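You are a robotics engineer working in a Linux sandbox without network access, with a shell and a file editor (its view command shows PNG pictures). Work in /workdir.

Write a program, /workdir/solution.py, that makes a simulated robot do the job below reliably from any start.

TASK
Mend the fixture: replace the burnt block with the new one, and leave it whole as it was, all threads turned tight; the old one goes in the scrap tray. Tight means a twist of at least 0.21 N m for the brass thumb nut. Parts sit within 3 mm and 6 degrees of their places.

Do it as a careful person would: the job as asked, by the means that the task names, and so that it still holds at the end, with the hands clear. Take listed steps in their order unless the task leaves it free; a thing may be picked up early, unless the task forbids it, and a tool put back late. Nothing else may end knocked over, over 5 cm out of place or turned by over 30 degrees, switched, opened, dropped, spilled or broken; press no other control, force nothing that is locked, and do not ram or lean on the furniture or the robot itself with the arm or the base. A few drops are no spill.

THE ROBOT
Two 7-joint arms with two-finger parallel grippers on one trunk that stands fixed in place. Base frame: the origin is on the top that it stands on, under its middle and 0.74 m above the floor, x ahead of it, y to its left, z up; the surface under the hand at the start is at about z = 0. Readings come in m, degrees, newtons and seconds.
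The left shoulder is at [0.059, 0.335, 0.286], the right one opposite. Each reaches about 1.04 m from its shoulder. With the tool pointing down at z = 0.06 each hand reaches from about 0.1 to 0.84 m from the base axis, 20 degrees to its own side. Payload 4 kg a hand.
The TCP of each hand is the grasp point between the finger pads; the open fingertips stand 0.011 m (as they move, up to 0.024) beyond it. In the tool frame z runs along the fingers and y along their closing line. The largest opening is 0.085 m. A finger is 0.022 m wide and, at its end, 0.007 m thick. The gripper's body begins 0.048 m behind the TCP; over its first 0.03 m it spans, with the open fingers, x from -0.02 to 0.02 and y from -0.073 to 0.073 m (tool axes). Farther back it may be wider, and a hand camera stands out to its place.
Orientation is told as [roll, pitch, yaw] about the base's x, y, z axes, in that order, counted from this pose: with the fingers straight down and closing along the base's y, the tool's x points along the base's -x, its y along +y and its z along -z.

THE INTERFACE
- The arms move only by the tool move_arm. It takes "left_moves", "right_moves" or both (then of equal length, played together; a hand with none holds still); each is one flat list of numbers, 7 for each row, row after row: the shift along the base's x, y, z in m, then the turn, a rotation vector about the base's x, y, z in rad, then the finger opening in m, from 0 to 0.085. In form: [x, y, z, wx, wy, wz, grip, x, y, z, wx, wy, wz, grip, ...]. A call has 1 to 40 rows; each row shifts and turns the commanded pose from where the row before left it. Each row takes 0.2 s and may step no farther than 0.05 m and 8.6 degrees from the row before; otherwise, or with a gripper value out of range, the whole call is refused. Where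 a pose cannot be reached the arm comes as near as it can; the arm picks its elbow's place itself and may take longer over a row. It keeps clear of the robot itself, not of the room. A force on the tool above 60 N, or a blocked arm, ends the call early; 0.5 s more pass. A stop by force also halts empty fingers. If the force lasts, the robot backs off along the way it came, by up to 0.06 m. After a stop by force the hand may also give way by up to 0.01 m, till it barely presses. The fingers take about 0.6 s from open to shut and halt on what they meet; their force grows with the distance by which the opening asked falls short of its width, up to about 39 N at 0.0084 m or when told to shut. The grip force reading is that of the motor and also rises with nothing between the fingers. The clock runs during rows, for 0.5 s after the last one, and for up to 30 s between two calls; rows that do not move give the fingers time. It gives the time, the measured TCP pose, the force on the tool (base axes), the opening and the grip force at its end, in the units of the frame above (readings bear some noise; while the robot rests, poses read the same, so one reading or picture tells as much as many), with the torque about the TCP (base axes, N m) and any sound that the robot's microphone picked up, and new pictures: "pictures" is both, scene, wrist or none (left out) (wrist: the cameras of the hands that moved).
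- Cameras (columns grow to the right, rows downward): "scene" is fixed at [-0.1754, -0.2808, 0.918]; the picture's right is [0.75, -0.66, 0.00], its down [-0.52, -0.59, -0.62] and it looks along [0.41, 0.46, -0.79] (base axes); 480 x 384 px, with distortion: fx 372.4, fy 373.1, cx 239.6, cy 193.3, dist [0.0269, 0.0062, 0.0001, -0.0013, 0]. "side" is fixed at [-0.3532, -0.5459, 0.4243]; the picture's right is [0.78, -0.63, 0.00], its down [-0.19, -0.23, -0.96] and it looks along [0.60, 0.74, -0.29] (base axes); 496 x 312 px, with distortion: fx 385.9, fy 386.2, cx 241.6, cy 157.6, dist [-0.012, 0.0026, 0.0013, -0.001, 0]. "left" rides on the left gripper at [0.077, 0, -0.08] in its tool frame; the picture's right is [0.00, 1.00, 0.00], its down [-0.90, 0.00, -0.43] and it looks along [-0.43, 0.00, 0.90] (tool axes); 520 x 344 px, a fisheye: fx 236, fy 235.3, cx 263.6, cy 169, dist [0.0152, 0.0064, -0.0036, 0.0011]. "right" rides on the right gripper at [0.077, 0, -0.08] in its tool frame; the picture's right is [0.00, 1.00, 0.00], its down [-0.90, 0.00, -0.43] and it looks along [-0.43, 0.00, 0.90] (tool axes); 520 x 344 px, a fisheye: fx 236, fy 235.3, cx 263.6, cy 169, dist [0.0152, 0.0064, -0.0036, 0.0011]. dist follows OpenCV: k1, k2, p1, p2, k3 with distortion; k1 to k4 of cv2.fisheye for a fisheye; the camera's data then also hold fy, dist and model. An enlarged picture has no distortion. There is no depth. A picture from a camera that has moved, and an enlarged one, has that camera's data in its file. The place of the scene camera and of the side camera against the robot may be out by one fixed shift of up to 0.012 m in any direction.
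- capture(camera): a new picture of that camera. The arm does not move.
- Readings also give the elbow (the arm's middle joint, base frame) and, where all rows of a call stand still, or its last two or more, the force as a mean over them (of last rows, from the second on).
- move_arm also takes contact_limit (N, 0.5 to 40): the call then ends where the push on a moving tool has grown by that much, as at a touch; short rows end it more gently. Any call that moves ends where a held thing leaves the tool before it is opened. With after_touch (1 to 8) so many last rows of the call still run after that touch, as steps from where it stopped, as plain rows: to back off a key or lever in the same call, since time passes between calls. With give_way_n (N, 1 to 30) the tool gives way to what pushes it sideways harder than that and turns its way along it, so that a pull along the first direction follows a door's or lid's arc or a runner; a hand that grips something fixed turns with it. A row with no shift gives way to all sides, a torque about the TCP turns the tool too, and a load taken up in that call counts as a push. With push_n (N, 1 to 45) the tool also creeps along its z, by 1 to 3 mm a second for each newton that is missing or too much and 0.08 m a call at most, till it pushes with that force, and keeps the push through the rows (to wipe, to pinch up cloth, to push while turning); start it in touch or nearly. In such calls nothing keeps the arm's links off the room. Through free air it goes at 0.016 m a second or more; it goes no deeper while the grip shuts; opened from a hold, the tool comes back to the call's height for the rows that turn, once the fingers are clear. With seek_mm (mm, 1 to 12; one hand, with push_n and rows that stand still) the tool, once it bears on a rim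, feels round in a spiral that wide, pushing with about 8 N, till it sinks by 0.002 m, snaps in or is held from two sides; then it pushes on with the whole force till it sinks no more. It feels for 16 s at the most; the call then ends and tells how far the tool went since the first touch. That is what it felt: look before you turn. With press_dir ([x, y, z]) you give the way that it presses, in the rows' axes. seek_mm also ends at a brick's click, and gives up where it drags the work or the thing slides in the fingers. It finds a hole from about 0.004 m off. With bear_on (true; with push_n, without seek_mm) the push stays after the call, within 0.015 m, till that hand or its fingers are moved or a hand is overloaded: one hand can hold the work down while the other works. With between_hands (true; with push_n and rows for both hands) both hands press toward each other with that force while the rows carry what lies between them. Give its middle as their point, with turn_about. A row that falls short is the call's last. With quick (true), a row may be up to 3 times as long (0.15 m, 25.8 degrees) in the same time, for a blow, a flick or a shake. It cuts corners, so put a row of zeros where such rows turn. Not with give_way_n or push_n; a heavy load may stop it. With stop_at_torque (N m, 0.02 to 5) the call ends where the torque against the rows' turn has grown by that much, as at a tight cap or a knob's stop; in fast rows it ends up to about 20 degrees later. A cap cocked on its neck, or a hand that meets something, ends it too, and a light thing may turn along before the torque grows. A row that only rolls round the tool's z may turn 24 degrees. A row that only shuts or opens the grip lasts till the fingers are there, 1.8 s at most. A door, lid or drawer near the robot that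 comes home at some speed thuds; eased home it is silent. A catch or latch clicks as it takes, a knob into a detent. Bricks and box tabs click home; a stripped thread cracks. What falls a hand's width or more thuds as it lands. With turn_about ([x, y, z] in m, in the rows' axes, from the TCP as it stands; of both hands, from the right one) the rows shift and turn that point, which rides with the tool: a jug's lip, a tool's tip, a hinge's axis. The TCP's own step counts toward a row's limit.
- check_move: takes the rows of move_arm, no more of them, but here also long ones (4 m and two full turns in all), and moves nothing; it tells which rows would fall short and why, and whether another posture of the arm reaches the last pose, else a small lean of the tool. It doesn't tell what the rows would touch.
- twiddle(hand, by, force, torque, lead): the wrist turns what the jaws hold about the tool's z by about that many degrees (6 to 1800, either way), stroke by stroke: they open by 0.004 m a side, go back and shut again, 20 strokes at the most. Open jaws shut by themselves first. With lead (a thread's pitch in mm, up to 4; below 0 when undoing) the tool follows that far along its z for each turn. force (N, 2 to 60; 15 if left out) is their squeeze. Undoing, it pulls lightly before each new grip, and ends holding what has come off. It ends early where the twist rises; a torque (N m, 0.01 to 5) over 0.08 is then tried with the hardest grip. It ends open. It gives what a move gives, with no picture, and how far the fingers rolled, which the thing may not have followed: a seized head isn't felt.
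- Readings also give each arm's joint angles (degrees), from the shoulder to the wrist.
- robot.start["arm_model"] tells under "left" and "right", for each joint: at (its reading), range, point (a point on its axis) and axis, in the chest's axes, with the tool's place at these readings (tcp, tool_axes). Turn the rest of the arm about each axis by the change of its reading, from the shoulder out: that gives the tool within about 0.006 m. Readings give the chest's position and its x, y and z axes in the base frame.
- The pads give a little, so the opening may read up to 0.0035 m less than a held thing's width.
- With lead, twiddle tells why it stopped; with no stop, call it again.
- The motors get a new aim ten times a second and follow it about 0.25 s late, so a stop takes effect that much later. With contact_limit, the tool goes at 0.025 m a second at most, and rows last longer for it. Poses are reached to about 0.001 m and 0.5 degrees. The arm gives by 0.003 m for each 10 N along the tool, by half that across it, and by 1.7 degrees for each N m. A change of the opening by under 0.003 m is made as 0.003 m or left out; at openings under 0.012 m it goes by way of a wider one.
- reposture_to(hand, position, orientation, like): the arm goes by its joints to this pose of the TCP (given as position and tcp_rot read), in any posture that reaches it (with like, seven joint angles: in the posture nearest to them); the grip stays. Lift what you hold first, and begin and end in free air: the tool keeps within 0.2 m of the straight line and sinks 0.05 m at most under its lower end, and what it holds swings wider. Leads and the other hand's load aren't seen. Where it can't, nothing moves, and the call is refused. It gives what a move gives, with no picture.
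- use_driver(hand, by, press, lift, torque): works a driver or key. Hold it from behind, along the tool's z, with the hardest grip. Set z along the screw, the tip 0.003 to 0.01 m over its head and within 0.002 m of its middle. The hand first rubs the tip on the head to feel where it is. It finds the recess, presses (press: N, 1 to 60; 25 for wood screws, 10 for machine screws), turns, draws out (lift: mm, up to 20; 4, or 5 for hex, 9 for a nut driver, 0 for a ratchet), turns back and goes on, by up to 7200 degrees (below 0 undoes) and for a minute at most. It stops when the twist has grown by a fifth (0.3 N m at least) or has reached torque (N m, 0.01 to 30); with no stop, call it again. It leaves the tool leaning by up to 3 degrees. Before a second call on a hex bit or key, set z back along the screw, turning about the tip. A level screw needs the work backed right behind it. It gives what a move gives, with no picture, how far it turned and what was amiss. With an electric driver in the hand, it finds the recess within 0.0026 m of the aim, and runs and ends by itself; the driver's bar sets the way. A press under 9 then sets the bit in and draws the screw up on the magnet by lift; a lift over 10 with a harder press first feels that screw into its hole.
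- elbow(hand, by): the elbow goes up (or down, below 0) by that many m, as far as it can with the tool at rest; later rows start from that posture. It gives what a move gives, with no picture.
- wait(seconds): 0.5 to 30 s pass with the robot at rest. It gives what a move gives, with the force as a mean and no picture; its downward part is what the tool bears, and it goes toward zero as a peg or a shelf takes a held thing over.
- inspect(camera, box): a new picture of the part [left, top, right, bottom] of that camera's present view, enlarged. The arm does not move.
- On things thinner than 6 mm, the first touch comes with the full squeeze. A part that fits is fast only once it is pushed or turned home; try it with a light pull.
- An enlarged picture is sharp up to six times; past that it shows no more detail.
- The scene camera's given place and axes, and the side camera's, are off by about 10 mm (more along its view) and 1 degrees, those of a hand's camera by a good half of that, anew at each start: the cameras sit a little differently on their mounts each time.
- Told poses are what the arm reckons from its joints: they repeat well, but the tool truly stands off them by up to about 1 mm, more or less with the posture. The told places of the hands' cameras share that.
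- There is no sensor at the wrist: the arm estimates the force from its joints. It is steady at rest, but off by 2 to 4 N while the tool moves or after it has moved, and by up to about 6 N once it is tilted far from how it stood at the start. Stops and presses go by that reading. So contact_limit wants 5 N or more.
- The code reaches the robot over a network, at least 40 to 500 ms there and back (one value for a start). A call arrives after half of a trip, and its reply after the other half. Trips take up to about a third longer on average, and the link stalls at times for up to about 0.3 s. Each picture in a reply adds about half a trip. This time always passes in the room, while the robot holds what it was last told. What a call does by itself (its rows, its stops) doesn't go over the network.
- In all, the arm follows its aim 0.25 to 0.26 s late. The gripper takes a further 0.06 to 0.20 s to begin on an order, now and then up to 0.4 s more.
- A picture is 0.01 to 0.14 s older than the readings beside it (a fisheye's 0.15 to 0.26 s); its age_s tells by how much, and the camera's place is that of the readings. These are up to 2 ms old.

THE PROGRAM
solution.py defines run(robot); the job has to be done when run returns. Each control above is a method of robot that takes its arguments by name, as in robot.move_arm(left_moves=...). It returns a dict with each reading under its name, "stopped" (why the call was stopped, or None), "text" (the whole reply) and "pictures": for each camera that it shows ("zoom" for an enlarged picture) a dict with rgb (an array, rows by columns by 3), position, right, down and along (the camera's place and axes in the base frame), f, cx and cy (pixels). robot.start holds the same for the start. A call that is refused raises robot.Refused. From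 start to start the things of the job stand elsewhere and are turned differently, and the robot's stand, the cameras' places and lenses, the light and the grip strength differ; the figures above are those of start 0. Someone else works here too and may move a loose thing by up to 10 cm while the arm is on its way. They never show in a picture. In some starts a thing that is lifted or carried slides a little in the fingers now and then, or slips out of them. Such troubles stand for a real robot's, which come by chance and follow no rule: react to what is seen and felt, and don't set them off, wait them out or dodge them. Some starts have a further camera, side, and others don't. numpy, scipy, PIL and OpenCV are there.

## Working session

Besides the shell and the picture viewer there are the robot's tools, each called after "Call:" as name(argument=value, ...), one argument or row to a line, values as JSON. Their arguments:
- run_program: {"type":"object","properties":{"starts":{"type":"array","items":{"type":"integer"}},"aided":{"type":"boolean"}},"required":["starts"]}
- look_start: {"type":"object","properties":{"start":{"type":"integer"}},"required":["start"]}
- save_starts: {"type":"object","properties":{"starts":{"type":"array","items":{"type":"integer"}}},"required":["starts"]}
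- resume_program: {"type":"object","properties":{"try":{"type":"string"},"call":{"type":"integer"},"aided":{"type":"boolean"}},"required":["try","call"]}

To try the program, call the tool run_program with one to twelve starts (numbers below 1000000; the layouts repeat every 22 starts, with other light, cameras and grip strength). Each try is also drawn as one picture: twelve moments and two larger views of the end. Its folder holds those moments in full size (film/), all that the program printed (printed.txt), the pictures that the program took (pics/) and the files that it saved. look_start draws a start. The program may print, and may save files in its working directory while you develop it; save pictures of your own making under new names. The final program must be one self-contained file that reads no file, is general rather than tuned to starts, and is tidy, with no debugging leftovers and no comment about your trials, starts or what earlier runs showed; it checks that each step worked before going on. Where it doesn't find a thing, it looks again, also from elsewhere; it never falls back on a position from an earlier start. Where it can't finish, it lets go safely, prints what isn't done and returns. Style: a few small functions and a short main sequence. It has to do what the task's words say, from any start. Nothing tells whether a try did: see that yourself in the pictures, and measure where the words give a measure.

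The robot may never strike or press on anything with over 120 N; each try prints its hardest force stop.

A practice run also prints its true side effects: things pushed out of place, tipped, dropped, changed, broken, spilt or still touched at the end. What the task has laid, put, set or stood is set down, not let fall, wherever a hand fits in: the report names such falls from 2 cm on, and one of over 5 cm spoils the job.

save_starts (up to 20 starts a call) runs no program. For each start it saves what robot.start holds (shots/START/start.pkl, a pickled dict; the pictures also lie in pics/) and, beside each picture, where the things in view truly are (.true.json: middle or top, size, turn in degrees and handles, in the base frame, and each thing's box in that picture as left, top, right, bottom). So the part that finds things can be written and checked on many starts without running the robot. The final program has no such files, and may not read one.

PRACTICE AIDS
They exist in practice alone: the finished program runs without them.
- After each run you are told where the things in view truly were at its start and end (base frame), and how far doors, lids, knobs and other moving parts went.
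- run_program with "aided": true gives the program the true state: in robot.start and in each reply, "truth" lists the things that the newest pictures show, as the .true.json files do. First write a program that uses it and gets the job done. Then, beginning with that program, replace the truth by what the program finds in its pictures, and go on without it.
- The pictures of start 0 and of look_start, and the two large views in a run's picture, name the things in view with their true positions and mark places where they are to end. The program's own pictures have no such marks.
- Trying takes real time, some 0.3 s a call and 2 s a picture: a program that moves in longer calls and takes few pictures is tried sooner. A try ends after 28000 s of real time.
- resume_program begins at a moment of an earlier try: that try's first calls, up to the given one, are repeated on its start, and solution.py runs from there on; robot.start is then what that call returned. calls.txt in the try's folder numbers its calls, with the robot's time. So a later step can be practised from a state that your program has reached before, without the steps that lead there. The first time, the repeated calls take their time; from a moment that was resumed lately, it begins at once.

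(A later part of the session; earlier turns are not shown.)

```bash
cd /workdir; cat solution.py | sed -n 1,520p
```

```text
"""Mends the fixture: takes it apart, swaps the burnt block for the new one and builds it up again."""
from contextlib import suppress

import cv2
import numpy as np
from numpy.linalg import inv, norm
from scipy import ndimage, optimize
from scipy.spatial.transform import Rotation

# A pose is [x, y, z, roll, pitch, yaw] in m and rad, a frame is its 4 x 4 matrix. In the hand's frame the
# fingers point along -z and close along y, and the camera stands out toward -x.
OPEN, SLACK, HOVER, LEAD, THREAD, TIGHT, POSTS = 0.085, 0.014, 0.09, 0.00125, 0.007, 0.3, (-0.075, 0.075)
FEET = np.array([[0.06, 0.33], [0.06, -0.33]])
RANDOM = np.random.default_rng(0)


class Trouble(Exception):
    """A step did not work."""


def wrap(angle):
    return (angle + np.pi) % (2 * np.pi) - np.pi


def frame(pose):
    rows = np.reshape(pose, (-1, 6))
    matrix = np.tile(np.eye(4), (len(rows), 1, 1))
    matrix[:, :3, :3], matrix[:, :3, 3] = Rotation.from_euler('xyz', rows[:, 3:]).as_matrix(), rows[:, :3]
    return matrix.reshape(*np.shape(pose)[:-1], 4, 4)


def shift(x=0.0, y=0.0, z=0.0, roll=0.0, pitch=0.0, yaw=0.0):
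    return frame(np.stack(np.broadcast_arrays(x, y, z, roll, pitch, yaw), -1))


def pose_of(matrix):
    return np.r_[matrix[:3, 3], Rotation.from_matrix(matrix[:3, :3]).as_euler('xyz')]


def placed(matrix, points):
    return points @ np.swapaxes(matrix[..., :3, :3], -1, -2) + matrix[..., None, :3, 3]


def apart(one, other):
    return norm(one[..., :3, 3] - other[..., :3, 3], axis=-1)


def lean(matrix):
    return np.arccos(matrix[..., 2, 2].clip(-1, 1))


def raised(pose, by):
    return pose + [0, 0, by, 0, 0, 0]


def moved(matrix, values, free):
    """The frame shifted along and turned about the base's axes; `free` tells which entries of a pose the values are."""
    change = np.zeros(6)
    change[list(free)] = values
    return shift(*matrix[:3, 3]) @ frame(change) @ shift(*-matrix[:3, 3]) @ matrix


def best(found):
    return max(found, key=lambda one: one[0])


def grid(*values):
    return np.stack(np.meshgrid(*values, indexing='ij'), -1).reshape(-1, len(values))


def circle(radius, z, count):
    angles = np.arange(count) * 2 * np.pi / count
    return np.c_[radius * np.cos(angles), radius * np.sin(angles), np.full(count, z)]


def finger_reach(gap):
    """How far the fingertips stand beyond the TCP at this opening."""
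    return np.sqrt(0.0572 ** 2 - (gap / 2 - 0.0052) ** 2) - 0.0324


def hand_points(width, slack=SLACK):
    """Points on the fingers as they close by that slack to that width, the body, the camera and the wrist."""
    half, tip = min(width + slack, OPEN) / 2, -finger_reach(width)
    fingers = [grid([-0.011, 0, 0.011], [-half - out, half + out], [z]) for out, z in ((0, tip), (0.007, tip), (0.016, 0), (0.028, 0.02))]
    body = grid(np.linspace(-0.024, 0.024, 5), np.linspace(-0.075, 0.075, 13), [0.044])
    camera = grid(np.linspace(-0.103, -0.05, 5), np.linspace(-0.024, 0.024, 5), [0.066])
    return np.vstack([*fingers, body, camera, *(circle(min(0.03 + 0.15 * z, 0.06), z, 16) for z in np.arange(0.075, 0.37, 0.04))])


def eased(hands):
    """Frames of the hand for laying a part down: steep ones lean less, and the part tips the rest of the way."""
    steep = abs(hands[..., 2, 0]) > 0.6
    return shift(z=0.003 * steep) @ hands @ shift(pitch=0.26 * steep * np.sign(hands[..., 2, 0]))


def slanted_up(hand):
    """A change of pose that rises by 1 m and keeps between the fingers what is there."""
    return np.r_[[0, 0, 1] - hand[2, 1] * hand[:3, 1], 0, 0, 0] / (1 - hand[2, 1] ** 2)


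class Arm:
    """One arm: its readings, a rough model of its reach, its moves and its camera."""

    def __init__(self, robot, side):
        self.robot, self.side, self.sense = robot, side, 1 if side == 'right' else -1
        model = robot.start['arm_model'][side]
        points = np.array(model['point'] + [model['tcp']]) + robot.start['chest position']
        self.shoulder = np.r_[points[0, :2], points[1, 2]]
        self.links = norm(points[[3, 5, 7]] - points[[1, 3, 5]], axis=1)
        self.read(robot.start, new_aim=True)
        self.gap, self.mount, self.calibrated, self.bench_colour = OPEN, np.eye(4), False, np.ones(3)
        self.wide = View(robot.start['pictures'][side], self)
        self.lens, self.home = inv(self.frame) @ self.wide.told, self.facing(0, 0.19, 0.45)

    def read(self, reply, new_aim=False):
        """Takes in a reply; False if the call was stopped or fell short."""
        get = lambda name: np.array(reply[f'{self.side}_{name}'])
        self.reply, self.joints, self.opening = reply, np.radians(get('joint angles')), float(get('opening'))
        self.frame = frame(np.r_[get('position'), np.radians(get('tcp_rot'))])
        self.pose = self.pose_for(self.frame, self.sense * self.joints[6])
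        stopped = reply['stopped'] or 'out of reach' in reply['text']
        if new_aim or stopped:
            self.aim = self.pose
        return not stopped

    def bearing(self, hand):
        wrist = hand[..., :3, 3] + self.links[2] * hand[..., :3, 2] - self.shoulder
        return np.arctan2(wrist[..., 1], wrist[..., 0])

    def pose_for(self, hand, wrist=None):
        """The pose of this frame, its yaw counted as the last joint has to turn for it."""
        pose = pose_of(hand)
        middle = self.bearing(hand) - np.pi + (self.sense * self.posture(hand)[0][6] if wrist is None else wrist)
        return np.r_[pose[:5], middle + wrap(pose[5] - middle)]

    def posture(self, hands):
        """Joint angles with the elbow up for frames of the hand, and how far they stay from their ends."""
        upper, fore, hand = self.links
        wrist = hands[..., :3, 3] + hand * hands[..., :3, 2] - self.shoulder
        span, bearing = norm(wrist, axis=-1), self.bearing(hands)
        elbow = np.arccos(np.clip((span ** 2 - 0.025 ** 2 - upper ** 2 - fore ** 2) / (2 * upper * fore), -1, 1))
        lean = np.arccos(wrist[..., 2] / span) - np.arctan2(fore * np.sin(elbow), upper + fore * np.cos(elbow))
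        rest = np.swapaxes(shift(pitch=lean + elbow, yaw=bearing)[..., :3, :3], -1, -2) @ hands[..., :3, :3] * [1, -1, -1]
        twist, bend = np.arctan2(rest[..., 1, 2], rest[..., 0, 2]), np.arccos(np.clip(rest[..., 2, 2], -1, 1))
        roll = np.arctan2(rest[..., 2, 1], -rest[..., 2, 0])
        joints = np.stack([self.sense * bearing, lean, 0 * lean, elbow, -self.sense * twist, bend, -self.sense * roll], -1)
        outward = hands[..., :2, 3] - self.shoulder[:2]
        upright = np.arctan2(hands[..., 1, 0], hands[..., 0, 0]) + np.pi - np.arctan2(outward[..., 1], outward[..., 0])
        roll = np.maximum(abs(roll), abs(wrap(upright + roll) - roll))  # The last joint has to allow for straightening the hand.
        mast = 2 * (1.74 - joints[..., 0]) + 20 * (0.3 - self.sense * wrist[..., 1]).clip(0)
        margins = [2 * (2.53 - elbow), elbow - 0.5, 2.04 - bend, bend - 0.08, 1.6 - abs(twist), 2.95 - roll, mast]
        return joints, np.min(margins, axis=0)

    def rows(self, path, step, turn):
        poses = [self.aim]
        for goal in path:
            count = max(norm((goal - poses[-1])[:3]) / step, np.abs(goal - poses[-1])[3:].sum() / turn)
            poses += list(np.linspace(poses[-1], goal, int(count) + 2)[1:])
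        poses = np.array(poses)
        turns = Rotation.from_euler('xyz', poses[:, 3:])
        return np.c_[np.diff(poses[:, :3].round(4), axis=0), (turns[1:] * turns[:-1].inv()).as_rotvec(),
                     np.full(len(poses) - 1, self.gap)].ravel().tolist()

    def move(self, *path, gap=None, step=0.04, turn=0.145, **options):
        """Moves through the poses; False if it was stopped or fell short."""
        self.gap = self.gap if gap is None else gap
        rows, self.aim = self.rows(path, step, turn), path[-1]
        return all(self.read(self.robot.move_arm(**{self.side + '_moves': rows[i:i + 280]}, **options)) for i in range(0, len(rows), 280))

    def settle(self, pose):
        """Moves there and corrects what the arm stands off."""
        for _ in range(3):
            if not self.move(pose, pose):
                return False
            if np.abs((self.pose - pose) * [1, 1, 0.5, 0.05, 0.05, 0.07]).max() < 0.0004:
                break
            self.aim = pose + 0.6 * (self.pose - pose)
        return True

    def grip(self, gap):
        self.gap = gap
        self.read(self.robot.move_arm(**{self.side + '_moves': [0.0] * 6 + [gap]}))

    def release(self):
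        """Opens the fingers a little and draws them up."""
        self.grip(max(self.gap, min(self.opening + SLACK, OPEN)))
        clear = self.aim + 0.03 * slanted_up(self.frame)
        self.move(clear, *[raised(clear, HOVER - 0.03)] * 2)

    def holds(self, part):
        return abs(self.opening + 0.001 - part.span(inv(part.local))) < 0.004

    def reposture(self, pose, like=None):
        like = np.degrees(self.posture(frame(pose))[0] if like is None else like)
        self.read(self.robot.reposture_to(hand=self.side, position=pose[:3].tolist(), orientation=np.degrees(wrap(pose[3:])).tolist(),
                                          like=like.tolist()), new_aim=True)

    def tuck(self):
        """Where the elbow has swung aside, brings it back up, in steps so small that the hand stays in its place."""
        pose, goal = self.aim, self.posture(frame(self.aim))[0]
        if goal[0] > 1.35 and goal[1] > 0.3:
            goal[::2] += [-0.2, -0.3, 0.15, 0.1]  # Reaching across, it stays ahead of the mast.
        swing = abs(self.joints[2] - goal[2])
        with suppress(self.robot.Refused):
            for like in np.linspace(self.joints, goal, (swing > 0.27) * int(swing / 0.42 + 2))[1:]:
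                self.reposture(pose, like)

    def facing(self, bearing, radius, z, pitch=0.0):
        """A pose beside the arm's own foot, the camera outward."""
        return self.pose_for(shift(*self.shoulder[:2], z, yaw=bearing) @ shift(radius, pitch=pitch, yaw=np.pi))

    def draw_in(self):
        """Brings the hand back from the furniture and up over the arm's own foot."""
        home = self.home
        near = np.r_[min(self.pose[0], home[0]), self.pose[1], max(self.pose[2], 0.38), self.pose[3:]]
        near[5] = 0.75 * near[5] + 0.25 * (self.bearing(frame(near)) - np.pi)
        self.move(near, np.r_[home[0], (near[1:] + home[1:]) / 2], home, gap=0.02)
        self.reposture(home)

    def park(self):
        self.reposture(self.facing(0, 0.25, 0.67, 0.55))

    def look(self, points=None):
        """A new picture, enlarged around these points if there are any."""
        if points is None:
            return View(self.robot.capture(camera=self.side)['pictures'][self.side], self)
        pixels, size = self.wide.project(points, self.frame @ self.lens @ self.mount), self.wide.rgb.shape[1::-1]
        half = np.minimum(np.ptp(pixels, axis=0).max() / 2 + 22, min(size) / 2)
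        middle = ((pixels.min(0) + pixels.max(0)) / 2).clip(half, size - half)
        reply = self.robot.inspect(camera=self.side, box=np.r_[middle - half, middle + half].astype(int).tolist())
        return View(reply['pictures']['zoom'], self)


class Part:
    """A box or a cylinder. Its frame rests `foot` above the bench, or as one of `tipped` (height, roll, pitch) tells.
    The fingers close along the y of that frame, or of one of `grips` in it, and reach `depth` beyond its origin.
    The part goes `entry` deep onto the fixture, into its `seat`."""

    def __init__(self, name, colour, size, foot, tipped=(), grips=(), seat=None, depth=0.0, entry=0.0, boss=0.0):
        self.name, self.colour, self.round, self.seat, self.entry = name, colour, size[0] == size[1], seat, entry
        self.on, self.local, self.lost, self.width, half = None, shift(x=9), 0, size[1], np.array(size) / 2
        rim = circle(half[0], 0, 32) if self.round else grid([-half[0], half[0]], [-half[1], half[1]], [0])
        self.corners = np.vstack([rim + [0, 0, half[2]], rim - [0, 0, half[2]], circle(boss, -foot, 32 * (boss > 0))])
        self.solid = grid(*(np.linspace(-h, h, int(h / 0.006) + 2) for h in half[:2]), [-foot, half[2]])
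        self.lies = [shift(z=z, roll=np.radians(roll), pitch=np.radians(pitch)) for z, roll, pitch in [(foot, 0, 0), *tipped]]
        # The turns that leave it looking the same, the frames of the hand that take it, and what each of those costs.
        self.turns = shift(yaw=np.arange(0, 6.28, np.pi / 8 if self.round else np.pi))
        if name == 'spacer':
            self.turns = np.vstack([self.turns, self.turns @ shift(pitch=np.pi)])
        grip, shallow, aside, pitch, yaw = grid(range(len(grips) + 1), np.arange(0, min(depth + 0.004, 0.011), 0.002), [0, 1, -1],
                                                np.arange(24) * np.pi / 12, [0, np.pi]).T
        holds = np.array([np.eye(4), *grips])[grip.astype(int)] @ shift(pitch=pitch) @ shift(yaw=yaw)
        holds = holds @ shift(aside * max(0.006, half[0] / 2.5), z=finger_reach(self.span(holds)) - depth + shallow)
        clear = (placed(inv(holds), self.corners)[..., 2].max(1) < 0.055) & (abs(aside * np.sin(pitch)) * half[0] < 0.025)
        self.holds, self.hold_costs = holds[clear], (40 * shallow + 0.35 * abs(aside) + (grip > 0))[clear]
        self.plain_holds = holds[clear & (shallow == 0) & (aside == 0)]

    def span(self, holds):
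        """The part's width between the fingers."""
        return np.ptp(placed(inv(holds), self.corners)[..., 1], axis=-1).round(4)

    @property
    def frame(self):
        return self.local if self.on is None else self.on.frame @ self.local

    def note(self, at, on=None):
        """Notes where the part is, and on what it rides."""
        self.on, self.local, self.lost = on, at if on is None else inv(on.frame) @ at, 0

    def points(self):
        return placed(self.frame, self.corners)

    def stands(self):
        """Whether it stands upright on the bench, as far as is known."""
        return self.on is None and not self.lost and lean(self.frame @ self.turns).min() < 0.1

    def fit(self, views, at, free=(0, 1, 5), reach=0.008):
        """The share of the outline that is seen with the nearby frame that suits the pictures best, and that frame."""
        def residue(values):
            return np.concatenate([edge[3] * view.misfit(edge, moved(at, values, free)) for view, edge in edges] + [0.003 * values])

        for far in (reach, reach / 2, 0.002, 0.001):
            edges = [(view, view.edges(self, at, far)) for view in views]
            values = optimize.least_squares(residue, np.zeros(len(free)), loss='cauchy', f_scale=far / 4, x_scale=0.01, gtol=1e-14, max_nfev=12).x
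            at = moved(at, values, free)
        return np.mean([edge[3] * (abs(view.misfit(edge, at)) < 0.0007) for view, edge in edges]), at

    def refit(self, views, at, free=(0, 1, 5), tries=12):
        """The same, tried again from scattered frames as long as much of the outline stays unseen."""
        found = first = self.fit(views, at, free)
< truncated lines 291-303 >
...')]).T
        self.camera = self.told @ arm.mount
        self.rgb = cv2.GaussianBlur(picture['rgb'].astype(np.float32), (0, 0), 0.8)
        tint = np.log((self.rgb + 6) / (arm.bench_colour + 6)).astype(np.float32)
        light, red, yellow = tint.mean(2), tint[..., 0] - tint[..., 1], (tint[..., 0] + tint[..., 1]) / 2 - tint[..., 2]
        chroma = np.hypot(red, yellow)
        plain = light[(chroma < 0.1) & (abs(light) < 0.45)]
        light -= np.median(plain) if plain.size > 0.1 * light.size else 0
        grey, warm = 2 - chroma / 0.18, tint[..., 0] - tint[..., 2]
        patch = np.ones((int(0.06 * picture['f'] / max(self.camera[2, 3], 0.1)) | 1,) * 2)
        dark = np.minimum(-light, cv2.morphologyEx(light, cv2.MORPH_BLACKHAT, patch))  # A wide shadow is not dark.
        self.classes = dict(
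            orange=np.minimum(red - 0.25 * yellow, yellow) / 0.3,
            yellow=(np.minimum(yellow, yellow - 1.3 * red) - 0.05) / 0.35,
            blue=(-yellow - 0.1) / 0.35,
            black=np.minimum(np.minimum((dark - 0.25) / 0.4, grey + 0.7), (0.22 - warm) / 0.1),
            brown=np.minimum(np.minimum(warm / 0.12, (0.65 - warm) / 0.15), (-light - 0.05) / 0.2),
            silver=np.minimum((light - 0.04) / 0.2, grey),
            bench=np.minimum(np.minimum(0.5 - light, light + 0.75) / 0.15, 2.2 - chroma / 0.1))

    def project(self, points, camera=None):
        local, picture = placed(inv(self.camera if camera is None else camera), points), self.picture
        scale = 1 / np.maximum(local[:, 2], 1e-3)
        if picture.get('model') == 'fisheye':
            off = np.hypot(local[:, 0], local[:, 1]) + 1e-9
            angle = np.arctan2(off, local[:, 2]).clip(0, 1.5)
            scale = angle * np.polyval([*picture['dist'][::-1], 1], angle ** 2) / off
        return local[:, :2] * scale[:, None] * [picture['f'], picture.get('fy', picture['f'])] + [picture['cx'], picture['cy']]

    def sample(self, image, pixels):
        return cv2.remap(image, pixels.astype(np.float32), None, cv2.INTER_LINEAR, borderValue=(np.nan,) * 3)

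    def commonest(self, points):
        """The colour that most of these points have."""
        colours = self.sample(self.rgb, self.project(points)[None])[0]
        tints = np.log(colours + 6) - 0.85 * np.log(colours + 6).mean(1, keepdims=True)
        alike = norm(tints[:, None] - tints, axis=2) < 0.03
        return np.median(colours[alike[alike.sum(1).argmax()]], axis=0)

    def pins(self, at):
        """How much the speckles on a block in that frame speak for its pins being on that side."""
        sight = self.camera[:3, 3] - at[:3, 3]
        size, image = int(0.003 * self.picture['f'] / norm(sight)) | 1, np.log(self.rgb + 6)
        speckles = size * np.sqrt(sum(cv2.cornerMinEigenVal(layer, size) for layer in cv2.split(image)).clip(0))
        pixels = self.project(placed(at, grid(np.linspace(-0.026, 0.026, 14), np.linspace(-0.009, 0.009, 6), [0.013, 0.016])))
        return np.nan_to_num(self.sample(speckles, pixels[None]) - 0.3).mean() * max(0.2 + at[:3, 2] @ sight / norm(sight), 0)

    def boss(self, at):
        """How sharply the rim of a boss shows on the upper face of a nut in that frame."""
        face = at @ shift(z=0.008 * np.sign(at[2, 2]) - 0.0027)
        pixels = np.array([self.project(placed(face, circle(radius, 0, 32))) for radius in np.linspace(0.006, 0.009, 7)])
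        return abs(np.diff(self.sample(np.log(self.rgb[..., 0] + 6), pixels), axis=0)).max(0).mean()

    def pads(self, at):
        """Whether the dark pads show on top of the nest plate in that frame."""
        pixels = self.project(placed(at, grid([-0.042, 0.042], [-0.015, 0.015], [0.006])))
        return self.sample(self.classes['blue'], pixels[None]).mean() < 0.6

    def edges(self, part, at, reach):
        """Points of the part's outline, their outward normals, the edges found along these and how clear those are."""
        pixels = self.project(placed(at, part.corners))
        hull = cv2.convexHull(pixels.astype(np.float32), returnPoints=False).ravel()
        hull = np.r_[hull, hull[0]]
        sides = np.diff(pixels[hull], axis=0)
        ends = np.r_[0, np.cumsum(norm(sides, axis=1) * (np.diff(hull // 64) == 0))]  # A boss is an outline of its own.
        along = (np.arange(120) + 0.5) / 120 * ends[-1]
        points = np.c_[tuple(np.interp(along, ends, part.corners[hull, i]) for i in range(3))]
        normals = (sides[:, ::-1] * [1, -1] / norm(sides, axis=1, keepdims=True))[np.searchsorted(ends, along) - 1]
        per_metre = self.picture['f'] / placed(inv(self.camera) @ at, points)[:, 2].clip(0.05)
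        steps = np.arange(-int(reach * per_metre.mean()) - 5, int(reach * per_metre.mean()) + 6)
        lines = self.project(placed(at, points))[:, None] + normals[:, None] * steps[:, None]
        profile = self.sample(self.classes[part.colour], lines)
        drop = ndimage.correlate1d(profile.clip(0, 1), [1, 1, 1, 0, 0, 0, -1, -1, -1], axis=1) / 3
        outside = ndimage.correlate1d(profile.clip(0, 1), [0, 0, 0, 0, 0, 0, 1, 1, 1], axis=1) / 3
        strength = norm(np.gradient(self.sample(self.rgb, lines), axis=1), axis=2)
        score = np.nan_to_num(drop.clip(0, 0.6) * (1.1 - outside) * np.sqrt(strength) * -np.gradient(profile.clip(-0.3), axis=1))
        row, best = np.arange(len(points)), (score * (1 - 0.3 * (steps / steps[-1]) ** 2))[:, 4:-4].argmax(1) + 4
        before, peak, after = (score[row, best + i] for i in (-1, 0, 1))
        between = np.clip((before - after) / np.minimum(2 * (before - 2 * peak + after), -1e-6), -1, 1)
        clear = np.nan_to_num(np.minimum(drop[row, best] / 0.5, strength[row, best] / 5)).clip(0, 1)
        return points, normals / per_metre[:, None], lines[row, best] + normals * between[:, None], clear

    def misfit(self, edges, at, camera=None):
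        points, normals, found, clear = edges
        return ((self.project(placed(at, points), camera) - found) * normals).sum(1)


class Bench:
    """A map of the bench top: where it is bare, and how high things stand on it."""
    CELL, CORNER, SHAPE = 0.0025, np.array([-0.25, -0.9]), (300, 760)

    def __init__(self):
        self.places = (self.CORNER + grid(*map(np.arange, self.SHAPE)) * self.CELL).reshape(*self.SHAPE, 2)
        self.bare, self.parts, self.kept, (x, y) = np.zeros(self.SHAPE, bool), [], [], self.places.transpose(2, 0, 1)
        # Nothing passes over the arms' feet or the mast, and the hand is wary of coming near them.
        self.tall = np.any([self.distance(foot - [back, 0]) < 0.049 for foot in FEET for back in (0, 0.03)], 0) | ((x < 0.031) & (abs(y) < 0.031))
        # The arms' shoulders and the furniture on the wall overhang the bench.
        self.ceiling = np.select([np.minimum(*map(self.distance, FEET)) < 0.062, x > 0.38], [0.23, 0.28], 9)
        self.fixed = np.select([self.tall | (x < 0.065) & (abs(y) < 0.025), self.distance([0, 0]) < 0.055], [0.12, 0.07])

    def distance(self, place):
        return norm(self.places - place, axis=-1)

    def cells(self, points):
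        index = ((points[..., :2] - self.CORNER) / self.CELL).round().astype(int).clip(0, np.array(self.SHAPE) - 1)
        return index[..., 0], index[..., 1]

    def from_above(self, view, image, z):
        pixels = view.project(np.c_[self.places.reshape(-1, 2), np.broadcast_to(z, self.SHAPE).ravel()])
        return np.nan_to_num(view.sample(image, pixels.reshape(*self.SHAPE, 2)))

    def widened(self, image, margin):
        return cv2.dilate(np.float32(image), cv2.getStructuringElement(cv2.MORPH_ELLIPSE, (2 * round(margin / self.CELL) + 1,) * 2))

    def cover(self, points, margin=0.0):
        """The cells under these points' convex hull."""
        cover = np.zeros(self.SHAPE, np.uint8)
        cv2.fillConvexPoly(cover, cv2.convexHull(np.int32(np.c_[self.cells(points)[::-1]])), 1)
        return self.widened(cover, margin) > 0

    def note_bare(self, view):
        """Adds the wide, smooth stretches of the bench's colour in this picture."""
        light = np.log(cv2.GaussianBlur(view.rgb.mean(2), (0, 0), 0.8) + 6)
        smooth = self.from_above(view, np.float32((view.classes['bench'] > 0.5) & (np.hypot(*np.gradient(light)) < 0.035)), 0) > 0.5
        rays = self.places - view.camera[:2, 3]
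        for foot in FEET - view.camera[:2, 3]:
            smooth &= norm(rays * (rays @ foot / (rays ** 2).sum(-1)).clip(0, 1)[..., None] - foot, axis=-1) > 0.05
        labels, count = ndimage.label(ndimage.binary_opening(smooth, iterations=2))
        each = np.arange(count + 1)
        bright = ndimage.mean(self.from_above(view, view.classes['silver'].clip(0, 1), 0), labels, each)
        self.bare |= ((np.bincount(labels.ravel()) * self.CELL ** 2 > 0.015) & (bright < 0.6) & (each > 0))[labels]

    def note_strangers(self, eyes):
        """Takes all else that isn't bare, or hidden by a part, for a thing that stands the higher the wider it is."""
        known = np.zeros(self.SHAPE, bool)
        for points in (part.points() for part in self.parts):
            eye = min(eyes, key=lambda eye: norm(eye - points[0]))
            known |= self.cover(np.vstack([points, eye + (points - eye) * eye[2] / (eye[2] - points[:, 2:])]), 0.03)
        height = 0.02 + 3 * ndimage.distance_transform_edt(~self.bare) * self.CELL
        behind_stand = abs(self.places[..., 0] + 0.06) < 0.06
        self.fixed = np.maximum(self.fixed, np.select([self.bare | known, behind_stand], [0, height.clip(0, 0.05)], height))
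        y, top = self.places[..., 1], np.r_[self.places[self.bare, 1], -0.4, 0.4]
        self.ceiling[(y < top.min()) | (y > top.max())] = -1  # Shelves may stand right at the bench's ends.

    def tops(self, parts):
        """How high these parts stand, cell by cell."""
        tops = np.zeros(self.SHAPE)
        for part in parts:
            cover = self.cover(part.points()) * part.points()[:, 2].max()
            if 'tray' in part.name:
                cover[ndimage.binary_erosion(cover, iterations=2)] = 0.004
            tops = np.maximum(tops, cover)
        return tops

    def update(self, without=None, margin=0.01, caution=1):
        """Maps how high all but this part and the held ones stand, with a margin and with a wider one.
        With less caution, things that are not of the job count as lower."""
        tops = self.tops(part for part in self.parts if part is not without and not isinstance(part.on, Arm))
        self.heights = np.maximum(self.widened(np.maximum(tops, caution * self.fixed) * ~self.tall, margin), self.tall)
        self.wary = np.maximum(self.widened(np.maximum(tops, self.fixed), 0.01), self.widened(self.tall, 0.038))

    def room(self, points, headroom=0.0):
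        """How far these points, as a group, stand above what lies under them; -1 if they meet an overhang."""
        cells, z = self.cells(points), points[..., 2]
        return np.where(z + headroom > self.ceiling[cells], -1, z - self.heights[cells]).min(-1)

    def near(self, points):
        """The share of these points that come near something."""
        return (points[..., 2] < self.wary[self.cells(points)]).mean(-1)

    def ways_out(self, part):
        """The short shifts that take the part farthest from all that stands higher than its underside, the best first."""
        free, ways = self.heights < part.points()[:, 2].min() + 0.006, circle(0.04, 0, 16)
        room = ndimage.distance_transform_edt(free) - ndimage.distance_transform_edt(~free)
        return ways[np.argsort(-sum(room[self.cells(placed(part.frame, part.solid) + share * ways[:, None])].min(1) for share in (0.5, 1)))[:7]]

    def spots(self, part, lie):
        """Frames on bare bench where the part lies that way, well away from all else and from where it is, the nearest first."""
        taken = [other.points() for other in self.parts if other is not part] + [points for width, points in self.kept if width != part.width]
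        taken = np.any([self.cover(points, 0.015) for points in taken], 0)
        room = ndimage.distance_transform_edt(self.bare & ~taken & (self.fixed == 0) & (self.places[..., 0] > -0.07)) * self.CELL
        places = self.places[::7, ::7][((room > part.width / 2 + 0.012) & (self.places[..., 0] < 0.32))[::7, ::7]]
        spots = shift(*places.T[..., None], yaw=np.arange(0, 6.28, np.pi / (8 if part.round else 12))).reshape(-1, 4, 4) @ lie
        spots = spots[(room[self.cells(placed(spots, part.solid))].min(-1) > 0.012) & (apart(spots, part.frame) > 0.015)]
        return spots[np.argsort(apart(spots, part.frame))]

    def search(self, views, part, lie, where=True, level=None):
        """The score and frame with which the part and its riders stand out best in these cells, on that level or else on what lies there."""
        mean = lambda image, kernel: cv2.filter2D(np.float32(image), -1, np.float32(kernel / kernel.sum()))
        shown = lambda colour, z: np.mean([self.from_above(view, view.classes[colour].clip(0, 1), z) for view in views], 0)
        group = [(part, np.eye(4))] + [(rider, rider.local) for rider in self.parts if rider.on is part and rider.colour in ('blue', 'yellow')]
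        others = [other for other in self.parts if part not in (other, other.on) and not other.lost]
        tops, found = self.tops(others) * (part.seat is not None), []
        floor = tops if level is None else np.full(self.SHAPE, level)
        trust = where * (self.places[..., 0] < 0.39) * np.select([self.fixed == 0, self.fixed < 0.07], [1, 0.6])
        for other in others:
            if other.colour == part.colour:
                trust[self.cover(other.points(), 0.005)] = 0
            elif other.colour == 'brown' and part.colour == 'black':  # The scorch is black, too.
                trust[self.cover(other.points(), 0.005)] *= 0.45
        colours = [shown(one.colour, floor + lie[2, 3] + at[2, 3]) * trust for one, at in group]
        bare = np.maximum(shown('bench', 0), tops > 0)
        for turned in shift(yaw=np.arange(0, 0.1 if part.round and abs(lie[2, 2]) > 0.9 else np.pi, 0.1)) @ lie:
            shapes = [self.cover(placed(turned @ at, one.corners) + [*self.places[64, 64], 0])[:129, :129] for one, at in group]
            bands = [self.widened(shape, 0.03) - self.widened(shape, 0.012) for shape in shapes]
            score = np.mean([mean(colour, shape) - mean(colour, band) for colour, shape, band in zip(colours, shapes, bands)], 0)
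            score *= np.sqrt(mean(bare, bands[0]).clip(0.1))
            found.append((score.max(), shift(*self.places.reshape(-1, 2)[score.argmax()], floor.flat[score.argmax()]) @ turned))
        return best(found)


class Job:
    """The things of the job and the steps that handle them."""

    def __init__(self, robot):
        self.robot, self.bench, self.arm, self.main = robot, Bench(), None, None
        self.shunned, self.decoys, self.caution = [], [], 1
        self.arms = [Arm(robot, side) for side in ('left', 'right')]
```

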